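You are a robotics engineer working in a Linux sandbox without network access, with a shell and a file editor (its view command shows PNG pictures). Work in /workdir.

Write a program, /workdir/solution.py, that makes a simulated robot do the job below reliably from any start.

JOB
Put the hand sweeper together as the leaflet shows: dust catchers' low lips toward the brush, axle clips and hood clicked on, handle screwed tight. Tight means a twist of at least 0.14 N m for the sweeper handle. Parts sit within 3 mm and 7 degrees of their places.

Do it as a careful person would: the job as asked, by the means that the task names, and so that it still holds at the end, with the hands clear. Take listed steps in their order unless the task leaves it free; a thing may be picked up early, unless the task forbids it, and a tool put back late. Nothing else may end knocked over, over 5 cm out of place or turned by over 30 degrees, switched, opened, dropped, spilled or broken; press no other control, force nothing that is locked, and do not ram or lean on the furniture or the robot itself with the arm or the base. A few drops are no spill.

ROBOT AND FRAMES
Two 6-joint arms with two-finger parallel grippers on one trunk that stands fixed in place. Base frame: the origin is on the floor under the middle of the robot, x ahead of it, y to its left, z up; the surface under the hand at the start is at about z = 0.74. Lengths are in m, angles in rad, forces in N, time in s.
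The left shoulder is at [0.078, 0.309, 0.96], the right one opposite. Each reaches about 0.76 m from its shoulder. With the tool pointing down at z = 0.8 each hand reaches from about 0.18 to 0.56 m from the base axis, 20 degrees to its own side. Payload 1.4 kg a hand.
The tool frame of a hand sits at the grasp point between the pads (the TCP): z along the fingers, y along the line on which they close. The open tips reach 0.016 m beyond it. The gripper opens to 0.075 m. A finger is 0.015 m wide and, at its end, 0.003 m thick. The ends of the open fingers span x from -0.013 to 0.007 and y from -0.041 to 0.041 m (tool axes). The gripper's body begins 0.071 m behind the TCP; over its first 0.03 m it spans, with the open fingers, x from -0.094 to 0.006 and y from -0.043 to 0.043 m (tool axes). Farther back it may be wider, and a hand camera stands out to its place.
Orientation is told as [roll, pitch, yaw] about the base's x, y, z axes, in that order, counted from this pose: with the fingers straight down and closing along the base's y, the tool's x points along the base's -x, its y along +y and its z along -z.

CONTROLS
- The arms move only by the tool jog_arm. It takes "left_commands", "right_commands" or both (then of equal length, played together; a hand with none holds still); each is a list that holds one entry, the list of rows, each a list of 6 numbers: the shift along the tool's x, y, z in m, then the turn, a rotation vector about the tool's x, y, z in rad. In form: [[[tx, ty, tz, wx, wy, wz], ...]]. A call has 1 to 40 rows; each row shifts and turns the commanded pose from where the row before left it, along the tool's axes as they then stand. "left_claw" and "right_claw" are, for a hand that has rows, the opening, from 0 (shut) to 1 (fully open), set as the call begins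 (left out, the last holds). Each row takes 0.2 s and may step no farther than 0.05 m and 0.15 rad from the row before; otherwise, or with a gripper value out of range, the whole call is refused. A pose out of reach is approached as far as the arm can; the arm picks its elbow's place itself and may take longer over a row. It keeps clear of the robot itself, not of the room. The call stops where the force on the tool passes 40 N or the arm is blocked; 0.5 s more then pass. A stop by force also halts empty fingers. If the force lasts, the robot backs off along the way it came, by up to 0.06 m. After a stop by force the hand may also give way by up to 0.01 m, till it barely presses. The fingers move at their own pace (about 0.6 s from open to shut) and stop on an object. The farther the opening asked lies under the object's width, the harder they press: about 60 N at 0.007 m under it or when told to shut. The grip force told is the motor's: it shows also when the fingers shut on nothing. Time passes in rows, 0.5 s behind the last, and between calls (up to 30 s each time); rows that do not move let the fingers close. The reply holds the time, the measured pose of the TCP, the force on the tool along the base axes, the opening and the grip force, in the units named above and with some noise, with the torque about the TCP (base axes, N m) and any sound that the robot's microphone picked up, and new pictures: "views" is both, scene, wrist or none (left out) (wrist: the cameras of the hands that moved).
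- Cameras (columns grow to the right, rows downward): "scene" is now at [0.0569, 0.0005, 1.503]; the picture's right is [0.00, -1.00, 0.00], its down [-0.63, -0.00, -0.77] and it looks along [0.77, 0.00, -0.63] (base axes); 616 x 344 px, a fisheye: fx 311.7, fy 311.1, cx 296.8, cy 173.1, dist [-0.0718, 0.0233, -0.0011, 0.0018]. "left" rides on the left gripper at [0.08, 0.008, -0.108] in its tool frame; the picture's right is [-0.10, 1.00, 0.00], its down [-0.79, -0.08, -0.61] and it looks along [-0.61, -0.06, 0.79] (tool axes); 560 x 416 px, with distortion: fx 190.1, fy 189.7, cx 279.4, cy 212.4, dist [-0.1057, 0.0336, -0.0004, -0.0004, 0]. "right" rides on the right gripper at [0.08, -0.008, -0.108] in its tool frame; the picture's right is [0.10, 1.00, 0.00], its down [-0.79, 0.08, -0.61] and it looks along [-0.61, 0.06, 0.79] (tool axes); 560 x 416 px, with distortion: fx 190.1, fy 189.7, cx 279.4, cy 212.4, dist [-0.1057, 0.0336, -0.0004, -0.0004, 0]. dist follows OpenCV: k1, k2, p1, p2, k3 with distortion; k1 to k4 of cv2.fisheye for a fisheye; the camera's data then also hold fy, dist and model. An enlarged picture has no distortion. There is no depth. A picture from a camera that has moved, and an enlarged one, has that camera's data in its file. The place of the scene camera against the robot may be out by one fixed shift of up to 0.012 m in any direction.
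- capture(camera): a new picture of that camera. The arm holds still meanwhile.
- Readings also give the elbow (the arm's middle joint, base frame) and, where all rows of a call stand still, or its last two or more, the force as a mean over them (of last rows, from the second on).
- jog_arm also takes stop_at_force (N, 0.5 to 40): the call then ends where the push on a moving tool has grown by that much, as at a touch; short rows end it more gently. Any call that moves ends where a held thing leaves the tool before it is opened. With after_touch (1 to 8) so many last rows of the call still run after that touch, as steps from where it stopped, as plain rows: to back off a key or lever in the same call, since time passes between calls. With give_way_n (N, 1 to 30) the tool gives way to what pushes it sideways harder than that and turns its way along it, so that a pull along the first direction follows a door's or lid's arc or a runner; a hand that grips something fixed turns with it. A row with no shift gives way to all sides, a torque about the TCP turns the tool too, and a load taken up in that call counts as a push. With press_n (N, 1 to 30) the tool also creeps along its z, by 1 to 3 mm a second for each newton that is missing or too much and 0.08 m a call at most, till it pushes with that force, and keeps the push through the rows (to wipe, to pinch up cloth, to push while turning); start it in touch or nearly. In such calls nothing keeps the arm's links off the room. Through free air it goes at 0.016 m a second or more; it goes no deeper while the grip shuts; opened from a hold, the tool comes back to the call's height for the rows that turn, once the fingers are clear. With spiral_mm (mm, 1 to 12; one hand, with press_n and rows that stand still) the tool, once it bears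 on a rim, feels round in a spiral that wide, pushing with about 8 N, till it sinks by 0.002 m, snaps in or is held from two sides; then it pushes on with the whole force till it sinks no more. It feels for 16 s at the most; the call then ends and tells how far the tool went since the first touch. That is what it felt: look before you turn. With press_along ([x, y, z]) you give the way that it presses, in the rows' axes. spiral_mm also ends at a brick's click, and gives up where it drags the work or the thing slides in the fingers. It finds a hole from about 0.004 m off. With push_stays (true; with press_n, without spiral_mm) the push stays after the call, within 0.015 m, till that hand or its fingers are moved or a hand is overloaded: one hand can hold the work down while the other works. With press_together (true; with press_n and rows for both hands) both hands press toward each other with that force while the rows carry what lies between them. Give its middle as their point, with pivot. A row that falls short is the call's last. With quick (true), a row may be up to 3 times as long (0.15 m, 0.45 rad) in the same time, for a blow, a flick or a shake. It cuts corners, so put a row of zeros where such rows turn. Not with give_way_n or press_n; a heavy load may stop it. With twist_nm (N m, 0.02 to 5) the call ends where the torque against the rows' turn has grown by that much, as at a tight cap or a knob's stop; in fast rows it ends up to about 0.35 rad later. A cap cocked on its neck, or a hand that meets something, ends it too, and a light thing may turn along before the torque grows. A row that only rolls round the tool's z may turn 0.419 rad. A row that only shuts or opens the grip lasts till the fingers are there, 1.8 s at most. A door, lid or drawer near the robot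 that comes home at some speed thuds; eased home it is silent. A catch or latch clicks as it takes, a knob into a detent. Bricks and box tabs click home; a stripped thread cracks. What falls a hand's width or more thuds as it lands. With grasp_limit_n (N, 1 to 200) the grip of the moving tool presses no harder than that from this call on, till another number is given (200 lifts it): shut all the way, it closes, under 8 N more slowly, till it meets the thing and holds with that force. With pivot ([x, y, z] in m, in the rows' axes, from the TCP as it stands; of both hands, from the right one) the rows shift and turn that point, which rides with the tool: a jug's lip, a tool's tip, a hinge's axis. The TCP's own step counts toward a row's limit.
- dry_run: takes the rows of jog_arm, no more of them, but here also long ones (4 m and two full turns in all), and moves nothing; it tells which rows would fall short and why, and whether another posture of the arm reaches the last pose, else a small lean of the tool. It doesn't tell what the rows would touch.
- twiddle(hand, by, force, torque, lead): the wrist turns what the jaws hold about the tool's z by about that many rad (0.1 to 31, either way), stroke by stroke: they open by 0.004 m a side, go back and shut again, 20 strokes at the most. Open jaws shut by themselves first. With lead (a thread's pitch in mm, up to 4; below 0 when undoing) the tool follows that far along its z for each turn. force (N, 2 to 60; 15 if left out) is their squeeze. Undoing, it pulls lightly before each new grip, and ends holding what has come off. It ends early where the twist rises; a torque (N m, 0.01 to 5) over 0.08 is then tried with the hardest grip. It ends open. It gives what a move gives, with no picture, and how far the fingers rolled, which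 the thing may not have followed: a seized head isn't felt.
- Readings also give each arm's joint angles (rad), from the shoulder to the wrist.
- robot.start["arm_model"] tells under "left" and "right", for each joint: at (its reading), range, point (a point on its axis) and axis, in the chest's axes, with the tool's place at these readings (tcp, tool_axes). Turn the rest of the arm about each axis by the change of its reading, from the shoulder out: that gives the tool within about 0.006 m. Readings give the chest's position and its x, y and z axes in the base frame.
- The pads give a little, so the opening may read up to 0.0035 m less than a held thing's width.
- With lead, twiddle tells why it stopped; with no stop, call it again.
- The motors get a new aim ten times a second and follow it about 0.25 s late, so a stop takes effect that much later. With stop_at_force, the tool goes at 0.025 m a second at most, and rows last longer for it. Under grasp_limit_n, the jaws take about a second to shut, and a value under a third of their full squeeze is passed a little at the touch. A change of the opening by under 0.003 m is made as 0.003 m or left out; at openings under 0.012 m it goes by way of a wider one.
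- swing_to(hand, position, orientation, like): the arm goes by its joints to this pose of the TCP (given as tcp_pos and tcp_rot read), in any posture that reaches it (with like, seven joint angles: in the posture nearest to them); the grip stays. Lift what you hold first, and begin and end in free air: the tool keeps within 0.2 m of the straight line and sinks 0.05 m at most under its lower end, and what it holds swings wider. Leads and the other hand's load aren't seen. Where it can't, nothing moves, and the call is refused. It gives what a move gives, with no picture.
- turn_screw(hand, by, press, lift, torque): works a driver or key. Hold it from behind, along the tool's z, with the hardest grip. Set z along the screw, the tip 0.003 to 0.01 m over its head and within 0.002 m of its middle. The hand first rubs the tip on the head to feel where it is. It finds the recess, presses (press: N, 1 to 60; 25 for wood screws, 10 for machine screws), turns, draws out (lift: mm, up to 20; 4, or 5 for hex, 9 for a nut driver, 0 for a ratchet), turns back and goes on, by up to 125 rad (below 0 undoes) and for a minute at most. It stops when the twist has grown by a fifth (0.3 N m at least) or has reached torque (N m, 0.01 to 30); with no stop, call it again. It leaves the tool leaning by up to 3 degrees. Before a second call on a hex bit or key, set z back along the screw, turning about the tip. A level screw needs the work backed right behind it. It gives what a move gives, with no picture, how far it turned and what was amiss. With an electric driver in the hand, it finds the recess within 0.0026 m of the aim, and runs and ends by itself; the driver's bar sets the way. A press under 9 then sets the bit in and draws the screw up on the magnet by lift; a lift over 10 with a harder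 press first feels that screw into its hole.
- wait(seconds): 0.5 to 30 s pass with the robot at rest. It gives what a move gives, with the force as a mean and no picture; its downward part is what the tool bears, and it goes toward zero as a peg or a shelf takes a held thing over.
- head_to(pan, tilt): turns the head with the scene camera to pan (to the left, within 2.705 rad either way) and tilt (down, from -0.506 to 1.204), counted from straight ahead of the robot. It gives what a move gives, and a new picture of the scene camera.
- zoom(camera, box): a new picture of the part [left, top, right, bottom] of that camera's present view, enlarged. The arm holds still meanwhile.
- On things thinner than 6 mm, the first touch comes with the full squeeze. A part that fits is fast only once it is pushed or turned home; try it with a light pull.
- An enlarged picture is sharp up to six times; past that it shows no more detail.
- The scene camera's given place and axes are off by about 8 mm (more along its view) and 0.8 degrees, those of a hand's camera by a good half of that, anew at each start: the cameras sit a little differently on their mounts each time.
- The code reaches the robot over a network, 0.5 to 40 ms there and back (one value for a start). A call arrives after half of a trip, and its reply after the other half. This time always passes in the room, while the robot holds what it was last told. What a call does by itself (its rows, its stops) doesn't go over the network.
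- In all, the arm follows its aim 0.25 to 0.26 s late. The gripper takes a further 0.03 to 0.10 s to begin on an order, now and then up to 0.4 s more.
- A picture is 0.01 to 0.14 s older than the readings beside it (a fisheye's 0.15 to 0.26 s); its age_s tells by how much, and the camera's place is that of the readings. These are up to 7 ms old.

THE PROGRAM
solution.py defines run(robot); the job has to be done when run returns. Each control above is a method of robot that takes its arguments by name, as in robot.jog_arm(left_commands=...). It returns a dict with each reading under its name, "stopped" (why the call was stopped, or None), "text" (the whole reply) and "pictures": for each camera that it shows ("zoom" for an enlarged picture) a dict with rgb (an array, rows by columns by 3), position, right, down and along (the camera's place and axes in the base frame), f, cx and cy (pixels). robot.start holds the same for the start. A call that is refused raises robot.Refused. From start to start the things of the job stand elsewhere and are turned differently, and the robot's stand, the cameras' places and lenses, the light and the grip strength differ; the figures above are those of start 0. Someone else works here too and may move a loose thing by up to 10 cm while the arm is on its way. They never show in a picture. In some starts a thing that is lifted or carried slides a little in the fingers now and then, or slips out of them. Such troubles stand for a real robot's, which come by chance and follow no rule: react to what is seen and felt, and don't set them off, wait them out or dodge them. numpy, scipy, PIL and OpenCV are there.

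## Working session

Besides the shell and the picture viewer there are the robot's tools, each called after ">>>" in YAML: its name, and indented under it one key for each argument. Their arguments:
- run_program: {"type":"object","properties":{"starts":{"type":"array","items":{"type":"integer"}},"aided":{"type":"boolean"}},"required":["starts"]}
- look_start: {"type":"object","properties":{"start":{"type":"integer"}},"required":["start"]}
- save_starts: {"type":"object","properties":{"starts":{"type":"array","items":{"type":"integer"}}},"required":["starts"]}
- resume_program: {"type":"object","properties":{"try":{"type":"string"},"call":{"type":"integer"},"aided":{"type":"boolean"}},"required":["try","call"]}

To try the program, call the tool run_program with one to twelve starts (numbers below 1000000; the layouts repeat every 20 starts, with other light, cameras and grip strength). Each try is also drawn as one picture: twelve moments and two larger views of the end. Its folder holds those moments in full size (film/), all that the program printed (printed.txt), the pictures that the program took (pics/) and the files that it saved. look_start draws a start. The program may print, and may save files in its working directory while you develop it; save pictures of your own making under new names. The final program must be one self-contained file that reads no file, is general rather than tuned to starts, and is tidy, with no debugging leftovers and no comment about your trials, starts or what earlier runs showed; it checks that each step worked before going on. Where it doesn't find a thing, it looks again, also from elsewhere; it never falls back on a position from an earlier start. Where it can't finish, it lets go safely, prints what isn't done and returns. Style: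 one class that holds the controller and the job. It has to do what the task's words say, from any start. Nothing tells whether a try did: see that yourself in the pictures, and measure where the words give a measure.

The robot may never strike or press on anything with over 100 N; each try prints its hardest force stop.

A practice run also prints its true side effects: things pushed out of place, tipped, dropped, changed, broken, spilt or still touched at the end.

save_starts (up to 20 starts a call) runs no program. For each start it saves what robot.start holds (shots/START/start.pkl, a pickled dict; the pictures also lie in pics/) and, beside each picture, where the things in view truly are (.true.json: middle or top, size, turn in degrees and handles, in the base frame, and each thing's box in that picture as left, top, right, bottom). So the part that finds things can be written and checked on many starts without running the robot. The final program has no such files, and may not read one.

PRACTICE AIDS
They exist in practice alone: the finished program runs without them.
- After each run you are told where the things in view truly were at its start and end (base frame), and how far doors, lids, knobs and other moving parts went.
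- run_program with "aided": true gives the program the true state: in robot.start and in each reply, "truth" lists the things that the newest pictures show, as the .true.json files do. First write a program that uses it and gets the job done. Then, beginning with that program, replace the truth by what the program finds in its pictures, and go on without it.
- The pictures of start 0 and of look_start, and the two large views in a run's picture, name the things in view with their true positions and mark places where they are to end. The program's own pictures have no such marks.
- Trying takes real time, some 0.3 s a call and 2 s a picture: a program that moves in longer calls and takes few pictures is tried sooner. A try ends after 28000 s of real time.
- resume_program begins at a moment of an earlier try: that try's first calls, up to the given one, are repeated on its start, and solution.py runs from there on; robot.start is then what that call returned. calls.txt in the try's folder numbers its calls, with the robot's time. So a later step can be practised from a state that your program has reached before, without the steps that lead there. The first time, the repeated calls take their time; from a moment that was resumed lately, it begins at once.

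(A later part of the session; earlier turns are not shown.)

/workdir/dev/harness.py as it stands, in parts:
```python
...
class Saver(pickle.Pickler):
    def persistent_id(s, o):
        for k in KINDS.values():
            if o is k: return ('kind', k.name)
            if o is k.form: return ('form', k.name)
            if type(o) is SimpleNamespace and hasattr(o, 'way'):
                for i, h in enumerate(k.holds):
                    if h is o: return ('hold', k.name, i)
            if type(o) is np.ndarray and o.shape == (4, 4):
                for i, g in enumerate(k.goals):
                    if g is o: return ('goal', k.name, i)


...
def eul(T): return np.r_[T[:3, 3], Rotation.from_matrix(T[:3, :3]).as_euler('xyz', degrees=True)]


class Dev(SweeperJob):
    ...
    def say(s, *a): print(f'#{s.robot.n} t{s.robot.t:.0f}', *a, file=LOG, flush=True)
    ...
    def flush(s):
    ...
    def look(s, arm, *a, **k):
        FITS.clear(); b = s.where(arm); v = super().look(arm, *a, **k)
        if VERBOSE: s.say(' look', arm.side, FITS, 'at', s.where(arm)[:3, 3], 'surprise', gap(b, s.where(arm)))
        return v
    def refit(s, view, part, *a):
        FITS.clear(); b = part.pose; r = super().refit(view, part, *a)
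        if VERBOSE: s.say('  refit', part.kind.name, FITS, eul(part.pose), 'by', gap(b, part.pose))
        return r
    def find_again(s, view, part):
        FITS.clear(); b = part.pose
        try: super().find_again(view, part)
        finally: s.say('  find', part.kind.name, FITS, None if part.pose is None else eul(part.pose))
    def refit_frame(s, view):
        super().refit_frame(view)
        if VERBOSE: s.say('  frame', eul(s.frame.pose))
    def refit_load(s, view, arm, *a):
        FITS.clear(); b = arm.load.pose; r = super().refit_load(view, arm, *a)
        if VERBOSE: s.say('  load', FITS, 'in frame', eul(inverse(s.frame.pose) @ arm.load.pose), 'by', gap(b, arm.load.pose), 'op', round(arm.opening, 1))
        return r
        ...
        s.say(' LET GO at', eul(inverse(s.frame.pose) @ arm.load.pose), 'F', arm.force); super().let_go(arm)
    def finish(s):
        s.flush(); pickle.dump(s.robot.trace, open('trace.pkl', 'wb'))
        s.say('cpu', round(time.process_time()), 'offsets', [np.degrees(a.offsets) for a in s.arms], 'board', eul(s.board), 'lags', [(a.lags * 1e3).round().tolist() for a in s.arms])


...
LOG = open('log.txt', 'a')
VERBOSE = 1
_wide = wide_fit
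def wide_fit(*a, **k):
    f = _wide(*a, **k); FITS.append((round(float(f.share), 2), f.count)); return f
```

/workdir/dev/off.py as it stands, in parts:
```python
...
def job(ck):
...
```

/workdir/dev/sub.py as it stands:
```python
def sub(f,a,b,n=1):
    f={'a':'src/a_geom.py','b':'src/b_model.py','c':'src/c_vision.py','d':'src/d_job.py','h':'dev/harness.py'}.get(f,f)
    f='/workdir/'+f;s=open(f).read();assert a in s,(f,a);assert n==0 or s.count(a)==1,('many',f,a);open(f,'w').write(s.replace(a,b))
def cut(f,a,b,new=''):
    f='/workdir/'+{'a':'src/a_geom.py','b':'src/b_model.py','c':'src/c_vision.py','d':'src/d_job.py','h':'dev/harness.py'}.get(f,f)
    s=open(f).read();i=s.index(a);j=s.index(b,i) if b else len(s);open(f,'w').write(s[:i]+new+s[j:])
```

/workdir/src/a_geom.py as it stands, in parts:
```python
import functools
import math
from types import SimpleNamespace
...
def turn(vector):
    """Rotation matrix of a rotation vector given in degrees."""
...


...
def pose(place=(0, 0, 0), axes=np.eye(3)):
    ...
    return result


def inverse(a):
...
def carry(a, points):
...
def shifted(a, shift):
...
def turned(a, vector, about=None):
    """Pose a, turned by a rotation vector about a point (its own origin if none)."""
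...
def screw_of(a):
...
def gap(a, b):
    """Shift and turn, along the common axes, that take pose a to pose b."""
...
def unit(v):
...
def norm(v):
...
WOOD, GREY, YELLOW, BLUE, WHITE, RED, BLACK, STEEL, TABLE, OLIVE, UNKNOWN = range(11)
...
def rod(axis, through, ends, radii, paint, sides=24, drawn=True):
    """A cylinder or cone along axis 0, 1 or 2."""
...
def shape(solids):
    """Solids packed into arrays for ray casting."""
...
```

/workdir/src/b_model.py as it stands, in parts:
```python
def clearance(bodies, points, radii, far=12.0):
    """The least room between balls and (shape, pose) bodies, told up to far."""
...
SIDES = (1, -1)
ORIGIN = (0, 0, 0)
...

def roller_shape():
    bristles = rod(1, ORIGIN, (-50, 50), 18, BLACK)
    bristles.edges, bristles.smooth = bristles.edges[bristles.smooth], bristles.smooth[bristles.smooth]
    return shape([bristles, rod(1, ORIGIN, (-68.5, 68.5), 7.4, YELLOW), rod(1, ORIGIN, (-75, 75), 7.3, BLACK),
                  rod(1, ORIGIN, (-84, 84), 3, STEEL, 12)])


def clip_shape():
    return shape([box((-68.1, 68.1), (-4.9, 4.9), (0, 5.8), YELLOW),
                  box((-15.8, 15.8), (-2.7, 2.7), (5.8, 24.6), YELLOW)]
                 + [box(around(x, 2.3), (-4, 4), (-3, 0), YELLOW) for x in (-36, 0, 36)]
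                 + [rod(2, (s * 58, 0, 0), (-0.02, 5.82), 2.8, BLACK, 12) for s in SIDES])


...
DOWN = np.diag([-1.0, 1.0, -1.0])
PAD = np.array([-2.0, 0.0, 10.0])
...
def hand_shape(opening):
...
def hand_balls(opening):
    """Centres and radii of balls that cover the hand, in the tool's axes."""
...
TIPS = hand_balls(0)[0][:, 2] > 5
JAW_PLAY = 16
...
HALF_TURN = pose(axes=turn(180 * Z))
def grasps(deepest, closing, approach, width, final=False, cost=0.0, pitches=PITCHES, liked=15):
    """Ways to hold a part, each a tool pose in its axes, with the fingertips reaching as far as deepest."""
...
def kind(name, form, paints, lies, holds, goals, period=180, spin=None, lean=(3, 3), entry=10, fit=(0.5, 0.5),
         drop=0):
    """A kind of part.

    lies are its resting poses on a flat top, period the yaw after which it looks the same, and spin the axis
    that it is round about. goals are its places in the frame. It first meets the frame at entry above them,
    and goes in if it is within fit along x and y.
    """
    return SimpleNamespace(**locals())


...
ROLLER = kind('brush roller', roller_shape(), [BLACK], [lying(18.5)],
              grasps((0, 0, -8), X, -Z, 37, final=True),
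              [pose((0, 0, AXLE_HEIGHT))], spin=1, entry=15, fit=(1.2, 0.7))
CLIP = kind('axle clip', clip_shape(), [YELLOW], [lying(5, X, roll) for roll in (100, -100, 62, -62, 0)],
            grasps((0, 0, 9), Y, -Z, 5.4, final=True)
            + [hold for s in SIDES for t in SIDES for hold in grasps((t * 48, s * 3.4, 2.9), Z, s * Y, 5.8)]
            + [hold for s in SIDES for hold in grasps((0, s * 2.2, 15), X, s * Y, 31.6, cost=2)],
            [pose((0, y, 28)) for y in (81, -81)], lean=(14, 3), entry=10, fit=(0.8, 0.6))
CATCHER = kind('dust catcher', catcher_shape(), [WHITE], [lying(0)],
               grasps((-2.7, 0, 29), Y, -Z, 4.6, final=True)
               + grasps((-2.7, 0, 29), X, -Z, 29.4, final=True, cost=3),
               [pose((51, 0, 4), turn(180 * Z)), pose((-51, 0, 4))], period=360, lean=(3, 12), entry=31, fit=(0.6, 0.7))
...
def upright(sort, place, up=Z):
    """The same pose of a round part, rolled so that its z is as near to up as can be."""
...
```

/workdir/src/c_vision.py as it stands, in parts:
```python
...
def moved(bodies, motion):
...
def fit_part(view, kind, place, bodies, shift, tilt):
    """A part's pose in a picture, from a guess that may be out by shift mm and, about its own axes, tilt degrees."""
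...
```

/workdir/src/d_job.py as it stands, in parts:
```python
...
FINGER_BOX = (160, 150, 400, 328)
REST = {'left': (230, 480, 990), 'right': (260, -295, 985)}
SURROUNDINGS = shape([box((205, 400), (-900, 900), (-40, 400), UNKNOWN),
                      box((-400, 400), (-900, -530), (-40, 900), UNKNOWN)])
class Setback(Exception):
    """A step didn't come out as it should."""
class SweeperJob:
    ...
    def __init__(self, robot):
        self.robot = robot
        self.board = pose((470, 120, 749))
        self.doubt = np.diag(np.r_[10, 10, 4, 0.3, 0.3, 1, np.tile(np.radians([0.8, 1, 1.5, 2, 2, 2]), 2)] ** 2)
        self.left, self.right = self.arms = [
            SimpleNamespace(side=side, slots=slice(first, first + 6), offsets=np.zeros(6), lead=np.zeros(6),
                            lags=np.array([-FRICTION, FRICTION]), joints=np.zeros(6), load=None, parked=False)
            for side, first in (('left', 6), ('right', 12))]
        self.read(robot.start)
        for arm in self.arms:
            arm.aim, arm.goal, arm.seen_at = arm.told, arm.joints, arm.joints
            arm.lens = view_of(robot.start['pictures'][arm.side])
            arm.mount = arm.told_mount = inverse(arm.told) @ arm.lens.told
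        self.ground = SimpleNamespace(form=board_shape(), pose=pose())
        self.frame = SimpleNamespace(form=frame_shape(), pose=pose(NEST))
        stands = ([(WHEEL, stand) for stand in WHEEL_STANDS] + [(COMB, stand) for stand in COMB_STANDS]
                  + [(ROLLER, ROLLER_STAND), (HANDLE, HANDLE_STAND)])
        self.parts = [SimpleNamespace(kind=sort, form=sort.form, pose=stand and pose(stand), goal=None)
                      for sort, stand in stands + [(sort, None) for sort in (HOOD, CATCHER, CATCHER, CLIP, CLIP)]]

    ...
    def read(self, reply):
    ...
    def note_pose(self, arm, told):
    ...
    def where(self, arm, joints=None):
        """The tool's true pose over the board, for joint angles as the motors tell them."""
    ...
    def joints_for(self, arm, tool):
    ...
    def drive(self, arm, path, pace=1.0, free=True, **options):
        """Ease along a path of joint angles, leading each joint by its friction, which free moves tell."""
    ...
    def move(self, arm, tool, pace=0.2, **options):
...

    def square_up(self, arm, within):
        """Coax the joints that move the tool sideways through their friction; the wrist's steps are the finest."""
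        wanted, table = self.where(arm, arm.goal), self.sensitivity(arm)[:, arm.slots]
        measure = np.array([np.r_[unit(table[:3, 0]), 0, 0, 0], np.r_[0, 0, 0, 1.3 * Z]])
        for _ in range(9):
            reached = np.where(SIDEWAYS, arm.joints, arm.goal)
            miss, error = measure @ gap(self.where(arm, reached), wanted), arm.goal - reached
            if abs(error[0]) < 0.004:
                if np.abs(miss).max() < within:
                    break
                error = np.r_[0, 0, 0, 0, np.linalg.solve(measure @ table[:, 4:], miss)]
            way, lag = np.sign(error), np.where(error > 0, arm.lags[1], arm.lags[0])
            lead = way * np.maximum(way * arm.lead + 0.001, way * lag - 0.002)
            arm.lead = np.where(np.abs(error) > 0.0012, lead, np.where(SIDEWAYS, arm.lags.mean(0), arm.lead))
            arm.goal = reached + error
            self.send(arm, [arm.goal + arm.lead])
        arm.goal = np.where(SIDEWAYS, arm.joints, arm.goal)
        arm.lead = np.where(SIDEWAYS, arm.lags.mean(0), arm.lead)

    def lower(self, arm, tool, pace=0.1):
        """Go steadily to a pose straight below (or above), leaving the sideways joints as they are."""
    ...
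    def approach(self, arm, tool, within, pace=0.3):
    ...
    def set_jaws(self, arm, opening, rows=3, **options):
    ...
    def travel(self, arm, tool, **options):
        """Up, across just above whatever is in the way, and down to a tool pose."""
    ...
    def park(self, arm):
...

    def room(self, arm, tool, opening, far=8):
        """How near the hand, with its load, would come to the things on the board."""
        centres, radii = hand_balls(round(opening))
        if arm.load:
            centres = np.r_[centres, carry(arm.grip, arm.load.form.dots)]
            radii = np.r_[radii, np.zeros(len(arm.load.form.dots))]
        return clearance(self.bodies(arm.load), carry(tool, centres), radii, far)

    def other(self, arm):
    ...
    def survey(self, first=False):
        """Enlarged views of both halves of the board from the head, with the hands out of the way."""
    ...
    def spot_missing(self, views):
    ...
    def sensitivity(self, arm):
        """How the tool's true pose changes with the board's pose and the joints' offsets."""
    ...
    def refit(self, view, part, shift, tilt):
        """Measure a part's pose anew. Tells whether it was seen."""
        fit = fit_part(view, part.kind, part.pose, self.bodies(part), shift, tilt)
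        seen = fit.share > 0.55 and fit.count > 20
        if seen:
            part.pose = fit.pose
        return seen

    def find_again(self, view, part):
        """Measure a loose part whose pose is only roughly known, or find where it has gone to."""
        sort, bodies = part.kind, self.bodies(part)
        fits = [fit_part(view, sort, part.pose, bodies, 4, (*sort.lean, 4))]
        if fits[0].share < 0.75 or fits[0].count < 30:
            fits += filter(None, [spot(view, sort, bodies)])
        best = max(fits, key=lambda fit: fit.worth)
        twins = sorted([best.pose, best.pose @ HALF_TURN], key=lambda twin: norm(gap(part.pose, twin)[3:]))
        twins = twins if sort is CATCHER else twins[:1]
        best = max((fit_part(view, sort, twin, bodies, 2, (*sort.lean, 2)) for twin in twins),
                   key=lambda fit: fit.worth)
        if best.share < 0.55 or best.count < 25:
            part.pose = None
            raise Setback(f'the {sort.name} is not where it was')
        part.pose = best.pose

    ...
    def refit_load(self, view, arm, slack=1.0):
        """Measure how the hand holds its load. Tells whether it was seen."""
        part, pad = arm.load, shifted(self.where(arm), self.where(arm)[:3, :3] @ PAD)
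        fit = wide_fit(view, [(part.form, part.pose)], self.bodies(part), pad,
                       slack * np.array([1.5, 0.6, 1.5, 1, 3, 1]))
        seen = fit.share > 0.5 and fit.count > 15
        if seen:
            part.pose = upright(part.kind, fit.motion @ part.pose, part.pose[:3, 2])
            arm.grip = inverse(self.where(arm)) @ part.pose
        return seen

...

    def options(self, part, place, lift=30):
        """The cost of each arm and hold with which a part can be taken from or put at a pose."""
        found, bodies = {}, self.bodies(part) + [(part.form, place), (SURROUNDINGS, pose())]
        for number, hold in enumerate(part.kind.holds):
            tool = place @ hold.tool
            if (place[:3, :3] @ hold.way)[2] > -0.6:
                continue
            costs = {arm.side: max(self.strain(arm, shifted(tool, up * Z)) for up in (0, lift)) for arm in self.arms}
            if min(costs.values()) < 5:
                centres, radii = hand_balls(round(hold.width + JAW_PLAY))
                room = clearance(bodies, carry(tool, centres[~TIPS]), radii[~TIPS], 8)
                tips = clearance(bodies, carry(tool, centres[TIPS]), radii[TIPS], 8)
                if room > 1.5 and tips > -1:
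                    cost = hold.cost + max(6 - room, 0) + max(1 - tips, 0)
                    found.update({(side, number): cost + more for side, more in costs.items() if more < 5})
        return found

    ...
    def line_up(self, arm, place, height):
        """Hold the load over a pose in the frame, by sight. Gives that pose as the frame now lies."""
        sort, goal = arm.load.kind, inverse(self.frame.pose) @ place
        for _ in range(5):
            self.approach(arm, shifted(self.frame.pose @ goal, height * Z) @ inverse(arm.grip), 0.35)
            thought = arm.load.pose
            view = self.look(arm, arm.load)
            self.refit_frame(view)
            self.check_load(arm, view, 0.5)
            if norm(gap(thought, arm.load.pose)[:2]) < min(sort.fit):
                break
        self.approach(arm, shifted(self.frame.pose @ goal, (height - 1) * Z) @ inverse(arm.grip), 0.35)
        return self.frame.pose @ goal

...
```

View /workdir/pics/a.png

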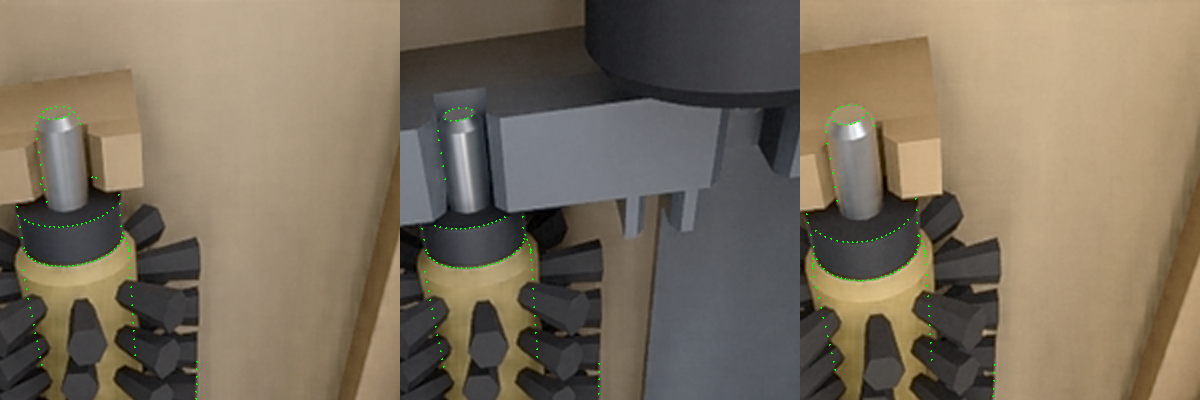

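```bash
cd /workdir; python3 - <<'E'
exec(open('dev/sub.py').read())
cut('b','def roller_shape','def clip_shape','''def roller_shape():
    bristles = rod(1, ORIGIN, (-50, 50), 18.5, BLACK)
    bristles.edges, bristles.smooth = bristles.edges[bristles.smooth], bristles.smooth[bristles.smooth]
    return shape([bristles, rod(1, ORIGIN, (-68, 68), 8.1, YELLOW), rod(1, ORIGIN, (-74.9, 74.9), 7.3, BLACK),
                  rod(1, ORIGIN, (-83.6, 83.6), 3, STEEL, 12)]
                 + [rod(1, ORIGIN, (s * 68, s * 69.7), (8.1, 7.35), YELLOW) for s in SIDES]
                 + [rod(1, ORIGIN, (s * 83.6, s * 84.8), (3, 2), STEEL, 12) for s in SIDES])


''')
sub('b',"grasps((0, 0, -8), X, -Z, 37, final=True)","grasps((0, 0, -8), X, -Z, 37, final=True, liked=10)")
sub('d',"pose=stand and pose(stand), goal=None)","pose=stand and pose(stand), goal=None,\n                                      stands=bool(stand))")
sub('d',"for _ in range(9):\n            reached","for _ in range(5):\n            reached")
sub('d',"way * np.maximum(way * arm.lead + 0.001, way * lag - 0.002)","way * np.maximum(way * arm.lead + 0.002, way * lag - 0.001)")
sub('d',"""        return clearance(self.bodies(arm.load), carry(tool, centres), radii, far)
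""","""        other = self.other(arm)
        return clearance(self.bodies(arm.load) + [(hand_shape(round(other.opening, 1)), self.where(other))],
                         carry(tool, centres), radii, far)
""")
sub('d',"""        fit = fit_part(view, part.kind, part.pose, self.bodies(part), shift, tilt)
        seen = fit.share > 0.55 and fit.count > 20
""","""        shift, tilt = ((1.2, 1, 0.2), 0.2) if part.stands else (shift, tilt)
        fit = fit_part(view, part.kind, part.pose, self.bodies(part), shift, tilt)
        seen = fit.share > 0.52 and fit.count > 20
""")
sub('d',"""        sort, bodies = part.kind, self.bodies(part)
        fits = [fit_part""","""        if part.stands and self.refit(view, part, 0, 0):
            return
        sort, bodies, part.stands = part.kind, self.bodies(part), False
        fits = [fit_part""")
sub('d',"seen = fit.share > 0.5 and fit.count > 15","seen = fit.share > 0.42 and fit.count > 15")
cut('d',"    def options(self",None,'''    def ways(self, part, place, holds):
        """Those (arm, hold) pairs with which a part can be taken from or put at a pose, each with its cost."""
        found, bodies = [], self.bodies(part) + [(SURROUNDINGS, pose())]
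        for arm, hold in holds:
            tool, lenient = place @ hold.tool, 1.5 * (arm.load is part)
            strain = max(self.strain(arm, shifted(tool, up * Z)) for up in (0, 30))
            if strain < 5 + lenient and (place[:3, :3] @ hold.way)[2] < -0.6:
                centres, radii = hand_balls(round(hold.width + JAW_PLAY))
                room = clearance(bodies, carry(tool, centres[~TIPS]), radii[~TIPS], 8)
                tips = clearance(bodies, carry(tool, centres[TIPS]), radii[TIPS], 8)
                if room > 1.5 - lenient and tips > -1 - 1.5 * lenient:
                    cost = hold.cost + strain + max(6 - room, 0) + max(1 - tips, 0)
                    found.append(SimpleNamespace(arm=arm, hold=hold, place=place, cost=cost))
        return found

    def meeting(self, part, giver, taker):
        """The cost and the pose in the air at which a part can go from one hand to the other, or None."""
        centres, radii = hand_balls(round(taker.hold.width + JAW_PLAY))
        hand = hand_shape(round(giver.hold.width + JAW_PLAY)), giver.hold.tool
        if clearance([hand], carry(taker.hold.tool, centres), radii) < 9:
            return None
        left, right = (way.hold.tool[:3, 2] for way in sorted((giver, taker), key=lambda way: way.arm.side))
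        across, up = unit(right - left), -unit(right + left)
        axes, choices = np.array([np.cross(across, up), across, up]), []
        for pitch, yaw, roll in itertools.product((-40, -20, 0), (-25, 0, 25), (-15, 0, 15)):
            place = inverse(self.board) @ pose(MEETING, turn(yaw * Z) @ turn(pitch * Y) @ turn(roll * X) @ axes)
            strain = sum(self.strain(way.arm, shifted(place @ way.hold.tool, -back * place[:3, :3] @ way.hold.way))
                         for way in (giver, taker) for back in (0, 50))
            choices.append((strain + (abs(pitch + 20) + abs(yaw) + abs(roll)) / 40, place))
        for cost, place in sorted(choices, key=lambda choice: choice[0])[:4]:
            if cost < 6 and all(self.room(way.arm, place @ way.hold.tool, 60, 20, alone=True) > 15
                                for way in (giver, taker)):
                return cost, place
        return None

    def route(self, part, starts, ends):
        """The cheapest way from one of starts to one of ends, by one hand or from hand to hand, or None."""
        routes = [SimpleNamespace(cost=start.cost + end.cost, first=start, then='put', place=end.place)
                  for start in starts for end in ends if start.arm is end.arm and start.hold is end.hold]
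        pairs = sorted(((start.cost + end.cost + 8, start, end) for start in starts for end in ends
                        if start.arm is not end.arm), key=lambda pair: pair[0])
        for cost, start, end in pairs[:60]:
            if any(route.cost < cost for route in routes):
                break
            met = self.meeting(part, start, end)
            if met:
                routes.append(SimpleNamespace(cost=cost + met[0], first=start, then='pass', place=met[1], taker=end))
        return min(routes, key=lambda route: route.cost, default=None)

    def free_places(self, part):
        """Poses in which a part can be laid on the bare board, the nearest first."""
        found = []
        for lie in part.kind.flat:
            for yaw in range(0, 360, 30):
                for x, y in itertools.product(range(-120, 121, 40), range(-360, 361, 36)):
                    place = shifted(turned(lie, yaw * Z), (x, y, 0))
                    found.append((norm(place[:2, 3] - part.pose[:2, 3]) + 2 * abs(x + 60), yaw, place))
        bodies, used = self.bodies(part), collections.Counter()
        for _, yaw, place in sorted(found, key=lambda item: item[0]):
            feet = carry(place, part.form.dots) * [1, 1, 0] + 12 * Z
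            slot = yaw, round(place[2, 1]), round(place[1, 3] / 150)
            if (not used[slot] and (np.abs(feet[:, :2]) < (158, 400)).all()
                    and clearance(bodies, feet, np.full(len(feet), 10.0), 1) > 0):
                used[slot] += 1
                yield place

    def plan(self, part, goal):
        """The cheapest route of a part to its goal, if need be with a stop on the board."""
        sort = part.kind
        holds = [(arm, hold) for arm in self.arms for hold in sort.holds]
        held = [(arm, SimpleNamespace(**{**vars(arm.hold), 'tool': inverse(arm.grip)}))
                for arm in self.arms if arm.load is part]
        starts = [SimpleNamespace(arm=arm, hold=hold, cost=0) for arm, hold in held] or self.ways(part, part.pose, holds)
        place = shifted(self.frame.pose @ goal, sort.drop * Z)
        ends = [end for twin in ([place] if sort.period == 360 else [place, place @ HALF_TURN])
                for end in self.ways(part, twin, [way for way in holds + held if way[1].final])]
        routes = list(filter(None, [self.route(part, starts, ends)]))
        if starts and not (routes and routes[0].cost < 25):
            for place in itertools.islice(self.free_places(part), 80):
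                lay = min(((start.cost + way.cost, start) for start in starts
                           for way in self.ways(part, place, [(start.arm, start.hold)])),
                          key=lambda pair: pair[0], default=None)
                onward = lay and self.route(part, self.ways(part, place, holds), ends)
                if onward:
                    routes.append(SimpleNamespace(cost=lay[0] + onward.cost + 10, first=lay[1], then='lay', place=place))
                if len(routes) > 8:
                    break
        return min(routes, key=lambda route: route.cost, default=None)

    # ------------------------------------------------------------ handling

    def pick(self, arm, part, hold):
        """Close in on a part by sight, grip it and lift it."""
        self.park(self.other(arm))
        opening, planned = hold.width + JAW_PLAY, part.pose
        tool, table = part.pose @ hold.tool, self.sensitivity(arm)[:3]
        wary = 3 * math.sqrt(np.trace(table @ self.doubt @ table.T))
        self.travel(arm, shifted(tool, Z * max(45, 75 + wary - tool[2, 3])), opening=opening)
        if wary > 25:
            self.look(arm)
        self.find_again(self.look(arm, part), part)
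        part.pose = upright(part.kind, part.pose)
        moved_by = gap(planned, part.pose)
        if norm(moved_by[:3]) > 15 or norm(moved_by[3:]) > 12:
            raise Setback(f'the {part.kind.name} lies otherwise than it seemed')
        for _ in range(3):
            back = -24 * part.pose[:3, :3] @ hold.way
            self.move(arm, shifted(part.pose @ hold.tool, back), 0.5)
            view = self.look(arm, part)
            if not self.refit(view, part, 2, 2):
                self.find_again(view, part)
            part.pose = upright(part.kind, part.pose)
            if norm(gap(self.where(arm), shifted(part.pose @ hold.tool, back))[:3]) < 4:
                break
        self.move(arm, part.pose @ hold.tool, 0.15, free=False)
        self.grip(arm, part, hold, part.pose)
        self.shift(arm, 30 * Z)
        self.check_load(arm, self.look(arm, part), 2)

    def grip(self, arm, part, hold, place):
        """Shut the fingers on a part. They centre it and square it to themselves."""
        grip = inverse(self.where(arm)) @ place
        self.set_jaws(arm, 0)
        if not -4.5 < arm.opening - hold.width < 1.5:
            self.set_jaws(arm, hold.width + JAW_PLAY)
            self.shift(arm, -35 * place[:3, :3] @ hold.way)
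            raise Setback(f'the fingers missed the {part.kind.name}')
        closing, pad = grip[:3, :3] @ hold.tool[:3, 1], carry(grip @ hold.tool, PAD)
        arm.grip = shifted(turned(grip, np.degrees(np.cross(closing, Y)), pad), -pad[1] * Y)
        arm.load, arm.hold, part.goal, part.stands = part, hold, None, False
        self.note_pose(arm, arm.told)

    def check_load(self, arm, view, slack=1.0):
        part = arm.load
        if arm.opening < arm.hold.width - 4.5 or not (self.refit_load(view, arm, slack)
                                                       or self.refit_load(view, arm, 4)):
            arm.load, part.pose = None, None
            raise Setback(f'the {part.kind.name} has left the fingers')

    def let_go(self, arm, play=9):
        arm.load = None
        self.set_jaws(arm, max(arm.hold.width + play, 13))

    def hand_over(self, giver, place, taker, hold):
        """Hold the load up for the other hand, which closes in on it by sight."""
        part = giver.load
        self.travel(giver, place @ inverse(giver.grip), pace=0.7)
        self.check_load(giver, self.look(giver, part))
        way, error = part.pose[:3, :3] @ hold.way, np.eye(4)
        self.travel(taker, shifted(part.pose @ hold.tool, -75 * way), opening=hold.width + JAW_PLAY)
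        for spread, back in ((5, 26), (2, 22), (1.5, 0)):
            view = self.look(taker, part)
            giving, view.hidden_by = view.hidden_by[self.arms.index(giver)], [view.hidden_by[self.arms.index(taker)]]
            fit = wide_fit(view, moved([(part.form, part.pose), giving], error), self.bodies(part), error @ part.pose,
                           spread * np.array([1, 1, 1, 0.4, 0.4, 0.4]))
            if fit.share < 0.45:
                raise Setback(f'the {taker.side} hand does not see the {part.kind.name}')
            error = fit.motion @ error
            self.move(taker, shifted(error @ part.pose @ hold.tool, -back * way), 0.4 if back else 0.15)
        self.grip(taker, part, hold, error @ part.pose)
        self.let_go(giver, JAW_PLAY)
        self.shift(giver, -60 * part.pose[:3, :3] @ giver.hold.way, 0.4)
        self.park(giver)
        self.check_load(taker, self.look(taker, part), 2)

    def lay_down(self, arm, place):
        part = arm.load
        self.travel(arm, shifted(place, 25 * Z) @ inverse(arm.grip), pace=0.7)
        self.check_load(arm, self.look(arm, part))
        self.move(arm, shifted(place, -Z) @ inverse(arm.grip), 0.15, free=False)
        self.let_go(arm)
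        part.pose = place
        self.shift(arm, 35 * Z)

    def line_up(self, arm, goal, height):
        """Hold the load over a pose in the frame, by sight."""
        for _ in range(4):
            self.approach(arm, shifted(self.frame.pose @ goal, height * Z) @ inverse(arm.grip), 0.4)
            thought = arm.load.pose
            view = self.look(arm, arm.load)
            self.refit_frame(view)
            self.check_load(arm, view, 0.5)
            if norm(gap(thought, arm.load.pose)[:2]) < 1:
                break
        self.approach(arm, shifted(self.frame.pose @ goal, (height - 1) * Z) @ inverse(arm.grip), 0.4)

    def jiggle(self, arm, reach):
        middle, path = self.where(arm, arm.goal), []
        for way in (Y, -Y, X, -X):
            path += [self.joints_for(arm, shifted(middle, reach * way)), arm.goal]
        self.drive(arm, path, 0.06, free=False)

    def sink(self, arm, place):
        """Lower the load into the frame in stages, jiggling it where it catches. Tells whether it got there."""
        sort = arm.load.kind
        for height in np.linspace(sort.entry - 6, sort.drop - 3, (sort.entry - 3) // 11 + 1)[::1 if sort.entry > 13 else -1]:
            self.lower(arm, shifted(place, height * Z) @ inverse(arm.grip))
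            for reach in (1.5, 2.5, 4, None):
                if arm.load.pose[2, 3] - place[2, 3] < max(height + 3.5, sort.drop + 2.5):
                    break
                if reach is None:
                    return False
                self.jiggle(arm, reach)
        return True

    def put(self, arm, place, goal):
        """Bring the load to its place in the frame and let go."""
        part, sort = arm.load, arm.load.kind
        seat = inverse(self.frame.pose) @ shifted(place, -sort.drop * Z)
        self.travel(arm, shifted(self.frame.pose @ seat, (sort.entry + 20) * Z) @ inverse(arm.grip), pace=0.7)
        self.check_load(arm, self.look(arm, part))
        self.line_up(arm, seat, sort.entry + 9)
        if not self.sink(arm, self.frame.pose @ seat):
            self.lower(arm, shifted(self.frame.pose @ seat, (sort.entry + 20) * Z) @ inverse(arm.grip), 0.2)
            raise Setback(f'the {sort.name} catches on the frame')
        self.let_go(arm)
        part.pose, part.goal = self.frame.pose @ seat, goal
        self.shift(arm, 25 * Z)
        self.refit(self.look(arm, part), part, 1.5, 2)

    def fit_in(self, sort, goal):
        """Take a part of this kind to a goal in the frame, planning anew after each step."""
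        for _ in range(14):
            try:
                loose = [part for part in self.parts if part.kind is sort and part.goal is None]
                loose = [part for part in loose if part in (self.left.load, self.right.load)] or loose
                if all(part.pose is None for part in loose):
                    self.spot_missing(self.survey())
                routes = [(self.plan(part, goal), part) for part in loose[:2] if part.pose is not None]
                route, part = min((pair for pair in routes if pair[0]), key=lambda pair: pair[0].cost)
                arm = route.first.arm
                if arm.load is None:
                    self.pick(arm, part, route.first.hold)
                elif route.then == 'pass':
                    self.hand_over(arm, route.place, route.taker.arm, route.taker.hold)
                elif route.then == 'lay':
                    self.lay_down(arm, route.place)
                else:
                    self.put(arm, route.place, goal)
                    return
            except Setback as setback:
                self.recover(setback)
        raise Setback(f'the {sort.name} is not in')

    def recover(self, setback):
        pass
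''')
sub('d',"loose = [part for part in loose if part in (self.left.load, self.right.load)] or loose","loose = [arm.load for arm in self.arms if arm.load] or loose")
sub('d',"np.linspace(sort.entry - 6, sort.drop - 3, (sort.entry - 3) // 11 + 1)[::1 if sort.entry > 13 else -1]","[*np.arange(sort.entry - 6, sort.drop + 2, -11), sort.drop - 3]")
sub('d',"    def room(self, arm, tool, opening, far=8):","    def room(self, arm, tool, opening, far=8, alone=False):")
sub('d',"""        return clearance(self.bodies(arm.load) + [(hand_shape(round(other.opening, 1)), self.where(other))],
                         carry(tool, centres), radii, far)
""","""        hand = [] if alone else [(hand_shape(round(other.opening, 1)), self.where(other))]
        return clearance(self.bodies(arm.load, other.load) + hand, carry(tool, centres), radii, far)
""")
sub('d',"    def square_up(self","""    def shift(self, arm, way, pace=0.2):
        self.move(arm, shifted(self.where(arm, arm.goal), way), pace, free=False)

    def square_up(self""")
sub('d',"REST = {","MEETING = (410, 0, 865)\nREST = {")
sub('a',"import functools\n","import collections\nimport functools\nimport itertools\n")
sub('b',"    return SimpleNamespace(**locals())","    flat = lies[:2] if len(lies) > 2 else lies[:1]\n    return SimpleNamespace(**locals())")
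sub('b',"for roll in (100, -100, 62, -62, 0)]","for roll in (96, -96, 62, -62, 0)]")
sub('h',"    def finish(s):","""    def plan(s, part, goal):
        t = time.process_time(); r = super().plan(part, goal)
        s.say('plan', part.kind.name, r and (round(r.cost, 1), r.first.arm.side, r.then, eul(r.place)), 'cpu', round(time.process_time() - t, 1)); return r
    def recover(s, e):
        s.say('SETBACK', e); s.flush(); s.setbacks = getattr(s, 'setbacks', 0) + 1
        if s.setbacks > MAXSET: raise RuntimeError('too many setbacks')
        super().recover(e)
    def jiggle(s, arm, reach):
        b = eul(inverse(s.frame.pose) @ arm.load.pose); super().jiggle(arm, reach)
        s.say(' JIGGLE', reach, b, '->', eul(inverse(s.frame.pose) @ arm.load.pose), 'F', arm.force)
    def grip(s, arm, part, hold, place):
        s.say(' GRIP miss', screw_of(inverse(place @ hold.tool) @ s.where(arm))); super().grip(arm, part, hold, place)
    def finish(s):""")
sub('h',"VERBOSE = 1\n","VERBOSE = 1\nMAXSET = 4\n")
sub('h',"            if type(o) is SimpleNamespace and hasattr(o, 'way'):","            if type(o) is SimpleNamespace and hasattr(o, 'way') and any(h is o for h in k.holds):")
E
python3 - <<'E'
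exec(open('/workdir/dev/off.py').read())
j=job('runs/012_start0/ck/140.pkl')
for p in j.parts:p.stands=False
for p in j.parts:
    if p.goal is None and p.kind in(CLIP,CATCHER):
      for g in p.kind.goals[:2]:
        r=j.plan(p,g)
        if r:print('   ',eul(p.pose@r.first.hold.tool@pose(axes=DOWN)),eul(r.place@r.first.hold.tool@pose(axes=DOWN)),r.then=='pass' and eul(r.place@r.taker.hold.tool@pose(axes=DOWN)))
E
```

```text
#140 t0 plan dust catcher (0.1, 'left', 'put', array([  90.95,    0.01,    4.07,    0.  ,    0.01, -179.92])) cpu 0.0
    [-143.89  205.88   47.47    0.08  -19.2    -5.76] [ 88.34   0.01  50.33  -0.   -20.01   0.08] False
#140 t0 plan dust catcher (6.1, 'left', 'put', array([-11.05,  -0.13,   4.05,  -0.  ,  -0.01,   0.08])) cpu 0.1
    [-138.99  201.66   47.01    0.81  -10.08   84.13] [-13.77   3.57  49.94   0.01 -10.   -89.92] False
#140 t0 plan dust catcher (9.4, 'left', 'put', array([  90.95,    0.01,    4.07,    0.  ,    0.01, -179.92])) cpu 0.1
    [-52.01 268.16  43.97  -0.38 -40.27  90.38] [ 93.63   7.98  49.51   0.01 -40.   -89.93] False
#140 t0 plan dust catcher (0.1, 'left', 'put', array([-11.05,  -0.13,   4.05,  -0.  ,  -0.01,   0.08])) cpu 0.1
    [-55.73 276.11  44.44   0.28 -10.29   0.09] [-17.47  -0.14  49.94  -0.   -10.01   0.08] False
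#140 t0 plan axle clip (13.7, 'right', 'pass', array([ -49.95, -147.17,  116.85,   63.99,    8.35,  174.11])) cpu 0.1
    [ 128.77 -189.67   20.28   -1.6   -34.2     2.22] [ -52.23 -146.85  132.56  -19.85  -64.68  102.18] [ -52.85 -123.49  127.54  -65.67  -12.61    3.32]
#140 t0 plan axle clip (13.7, 'right', 'pass', array([ -49.95, -147.17,  116.85,   64.73,   -2.86,  168.66])) cpu 0.1
    [ 128.77 -189.67   20.28   -1.6   -34.2     2.22] [ -49.11 -147.04  132.71    6.8   -65.11   72.49] [ -49.92 -122.96  128.31  -65.19   -5.68    6.77]
#140 t0 plan axle clip (11.4, 'right', 'pass', array([ -49.95, -147.17,  116.85,  -23.21,  -35.34,   44.01])) cpu 0.1
    [  58.79 -252.02   24.03   -0.83  -20.15   61.74] [ -57.13 -161.26  137.93   41.53   29.24  -22.6 ] [ -64.07 -146.43  139.6    19.61   16.69 -144.08]
#140 t0 plan axle clip (11.4, 'right', 'pass', array([ -49.95, -147.17,  116.85,  -23.21,  -35.34,   44.01])) cpu 0.1
    [  58.79 -252.02   24.03   -0.83  -20.15   61.74] [ -57.13 -161.26  137.93   41.53   29.24  -22.6 ] [ -64.07 -146.43  139.6    19.61   16.69 -144.08]
```

```bash
cd /workdir; ls; wc -l src/*.py dev/*.py; cat src/a_geom.py
```

```text
dev
mk.sh
pics
runs
shots
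solution.py
src
start0
   173 src/a_geom.py
   266 src/b_model.py
   309 src/c_vision.py
   580 src/d_job.py
    61 dev/base.py
    48 dev/bundle.py
    29 dev/cams.py
    48 dev/ctl.py
    11 dev/draw.py
    25 dev/e1.py
    36 dev/e2.py
    35 dev/e3.py
    22 dev/e4.py
     8 dev/env.py
   144 dev/harness.py
    60 dev/hbundle.py
     8 dev/mont.py
    25 dev/off.py
    69 dev/pmodel.py
    14 dev/rect.py
    27 dev/shapefit.py
     6 dev/sub.py
    13 dev/t1.py
     6 dev/trace.py
    13 dev/x1.py
  2036 total
import collections
import functools
import itertools
import math
from types import SimpleNamespace

import cv2
import numpy as np
from scipy.spatial.transform import Rotation

X, Y, Z = np.eye(3)


# ---------------------------------------------------------------- rigid motions

def turn(vector):
    """Rotation matrix of a rotation vector given in degrees."""
    return Rotation.from_rotvec(np.array(vector, float), degrees=True).as_matrix()


def turn_of(matrix):
    """Rotation vector, in degrees, of a rotation matrix or a pose."""
    return Rotation.from_matrix(matrix[:3, :3]).as_rotvec(degrees=True)


def pose(place=(0, 0, 0), axes=np.eye(3)):
    result = np.eye(4)
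    result[:3, :3], result[:3, 3] = axes, place
    return result


def inverse(a):
    return pose(-a[:3, :3].T @ a[:3, 3], a[:3, :3].T)


def carry(a, points):
    return np.asarray(points, float) @ a[:3, :3].T + a[:3, 3]


def shifted(a, shift):
    return pose(a[:3, 3] + shift, a[:3, :3])


def turned(a, vector, about=None):
    """Pose a, turned by a rotation vector about a point (its own origin if none)."""
    about = a[:3, 3] if about is None else np.asarray(about, float)
    return pose(about, turn(vector)) @ pose(-about) @ a


def screw(six):
    return pose(six[:3], turn(six[3:]))


def screw_of(a):
    return np.r_[a[:3, 3], turn_of(a)]


def gap(a, b):
    """Shift and turn, along the common axes, that take pose a to pose b."""
    return np.r_[b[:3, 3] - a[:3, 3], turn_of(b[:3, :3] @ a[:3, :3].T)]


def unit(v):
    v = np.asarray(v, float)
    return v / (np.linalg.norm(v, axis=-1, keepdims=True) + 1e-12)


def norm(v):
    return float(np.linalg.norm(v))


# ---------------------------------------------------------------- shapes

WOOD, GREY, YELLOW, BLUE, WHITE, RED, BLACK, STEEL, TABLE, OLIVE, UNKNOWN = range(11)
PAINTS = np.array([[170, 140, 100], [98, 103, 112], [180, 145, 20], [55, 92, 145],
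                   [180, 180, 176], [170, 50, 50], [36, 36, 38], [135, 135, 135],
                   [105, 125, 145], [110, 90, 40], [90, 90, 90]], float)
# How the paints look, in light and in shade, once the board is brought to its own colour.
PALETTE = [(WOOD, (170, 140, 100)), (WOOD, (90, 70, 48)), (WHITE, (110, 113, 92)), (WHITE, (190, 195, 160)),
           (YELLOW, (85, 58, 12)), (YELLOW, (200, 158, 50)), (RED, (90, 28, 14)), (RED, (170, 75, 60)),
           (RED, (205, 135, 122)), (TABLE, (134, 152, 143)), (TABLE, (80, 94, 92)), (BLUE, (35, 42, 60)),
           (BLUE, (55, 85, 115)), (BLACK, (30, 26, 22)), (BLACK, (42, 42, 36)), (GREY, (88, 90, 86))]


def loft(lower, upper, paint, round_=False, drawn=True):
    """A convex solid between two rings of points. Only drawn solids give edges to fit."""
    lower, upper = np.array(lower, float), np.array(upper, float)
    count = len(lower)
    corners = np.r_[lower, upper]
    low2, up2 = np.roll(lower, -1, 0), np.roll(upper, -1, 0)
    normals = unit(np.r_[np.cross(up2 - lower, upper - low2),
                         [np.cross(lower, low2).sum(0), np.cross(upper, up2).sum(0)]])
    anchors = np.r_[(lower + low2 + upper + up2) / 4, [lower.mean(0), upper.mean(0)]]
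    normals *= np.sign(((anchors - corners.mean(0)) * normals).sum(1))[:, None]
    sides = normals[:count]
    caps = [np.tile(normals[count + i], (count, 1)) for i in (0, 1)]
    edges = np.concatenate([np.stack([lower, low2, sides, caps[0]], 1),
                            np.stack([upper, up2, sides, caps[1]], 1),
                            np.stack([lower, upper, sides, np.roll(sides, 1, 0)], 1)])
    smooth = np.r_[np.zeros(2 * count, bool), np.full(count, round_)]
    keep = slice(None) if drawn else slice(0)
    return SimpleNamespace(planes=np.c_[normals, (normals * anchors).sum(1)], corners=corners,
                           edges=edges[keep], smooth=smooth[keep], paint=paint)


def box(xs, ys, zs, paint, drawn=True):
    ring = [(xs[0], ys[0]), (xs[1], ys[0]), (xs[1], ys[1]), (xs[0], ys[1])]
    return loft(*[[(x, y, z) for x, y in ring] for z in zs], paint, drawn=drawn)


def prism(outline, ys, paint):
    """An outline of (x, z) points, drawn out along y."""
    return loft(*[[(x, y, z) for x, z in outline] for y in ys], paint)


def rod(axis, through, ends, radii, paint, sides=24, drawn=True):
    """A cylinder or cone along axis 0, 1 or 2."""
    angles = (np.arange(sides) + 0.5) * 2 * np.pi / sides
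    rings = [np.roll(np.c_[np.full(sides, end), r * np.cos(angles), r * np.sin(angles)], axis, 1)
             + through for end, r in zip(ends, np.broadcast_to(radii, 2))]
    return loft(*rings, paint, round_=True, drawn=drawn)


def around(middle, half):
    return middle - half, middle + half


def shape(solids):
    """Solids packed into arrays for ray casting."""
    most = max(len(s.planes) for s in solids)
    dots = np.concatenate([np.linspace(a, b, int(norm(b - a) / 10) + 2) for s in solids for a, b in s.edges[:, :2]]
                          + [s.corners for s in solids])
    return SimpleNamespace(
        dots=dots[np.unique(np.rint(dots / 3), axis=0, return_index=True)[1]],
        planes=np.array([np.r_[s.planes, np.tile(s.planes[-1], (most - len(s.planes), 1))]
                         for s in solids], np.float32),
        low=np.array([s.corners.min(0) for s in solids], np.float32),
        high=np.array([s.corners.max(0) for s in solids], np.float32),
        corners=np.concatenate([s.corners for s in solids]), hulls=[s.corners for s in solids],
        edges=np.concatenate([s.edges for s in solids]),
        smooth=np.concatenate([s.smooth for s in solids]),
        paints=np.array([s.paint for s in solids]))


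def cast(bodies, origin, rays):
    """Depth, surface normal, paint and body number where rays first meet (shape, pose) bodies."""
    depth, normal = np.full(len(rays), 1e5), np.tile(Z, (len(rays), 1))
    paint, owner = np.full(len(rays), UNKNOWN), np.full(len(rays), -1)
    for number, (form, place) in enumerate(bodies):
        start = carry(inverse(place), origin).astype(np.float32)
        ways = (rays @ place[:3, :3] + 1e-9).astype(np.float32)
        a, b = (form.low.min(0) - start) / ways, (form.high.max(0) - start) / ways
        near = np.flatnonzero(np.minimum(a, b).max(1).clip(0) <= np.maximum(a, b).min(1))
        enter, leave = np.float32(0), np.float32(1e5)
        for k in range(3):
            a = (form.low[:, k] - start[k]) / ways[near, k, None]
            b = (form.high[:, k] - start[k]) / ways[near, k, None]
            enter, leave = np.maximum(enter, np.minimum(a, b)), np.minimum(leave, np.maximum(a, b))
        ray, solid = np.nonzero(enter <= leave)
        ray = near[ray]
        slope = np.einsum('pkc,pc->pk', form.planes[solid, :, :3], ways[ray])
        reach = (form.planes[:, :, 3] - form.planes[:, :, :3] @ start)[solid] / (slope + 1e-12)
        entries = np.where(slope < 0, reach, -1e9)
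        face, first = entries.argmax(1), entries.max(1)
        hit = (first <= np.where(slope >= 0, reach, 1e9).min(1)) & (first > 0) & (first < depth[ray])
        order = np.flatnonzero(hit)
        order = order[np.argsort(-first[order])]
        ray, solid = ray[order], solid[order]
        depth[ray], paint[ray], owner[ray] = first[order], form.paints[solid], number
        normal[ray] = form.planes[solid, face[order], :3] @ place[:3, :3].T
    return depth, normal, paint, owner
```

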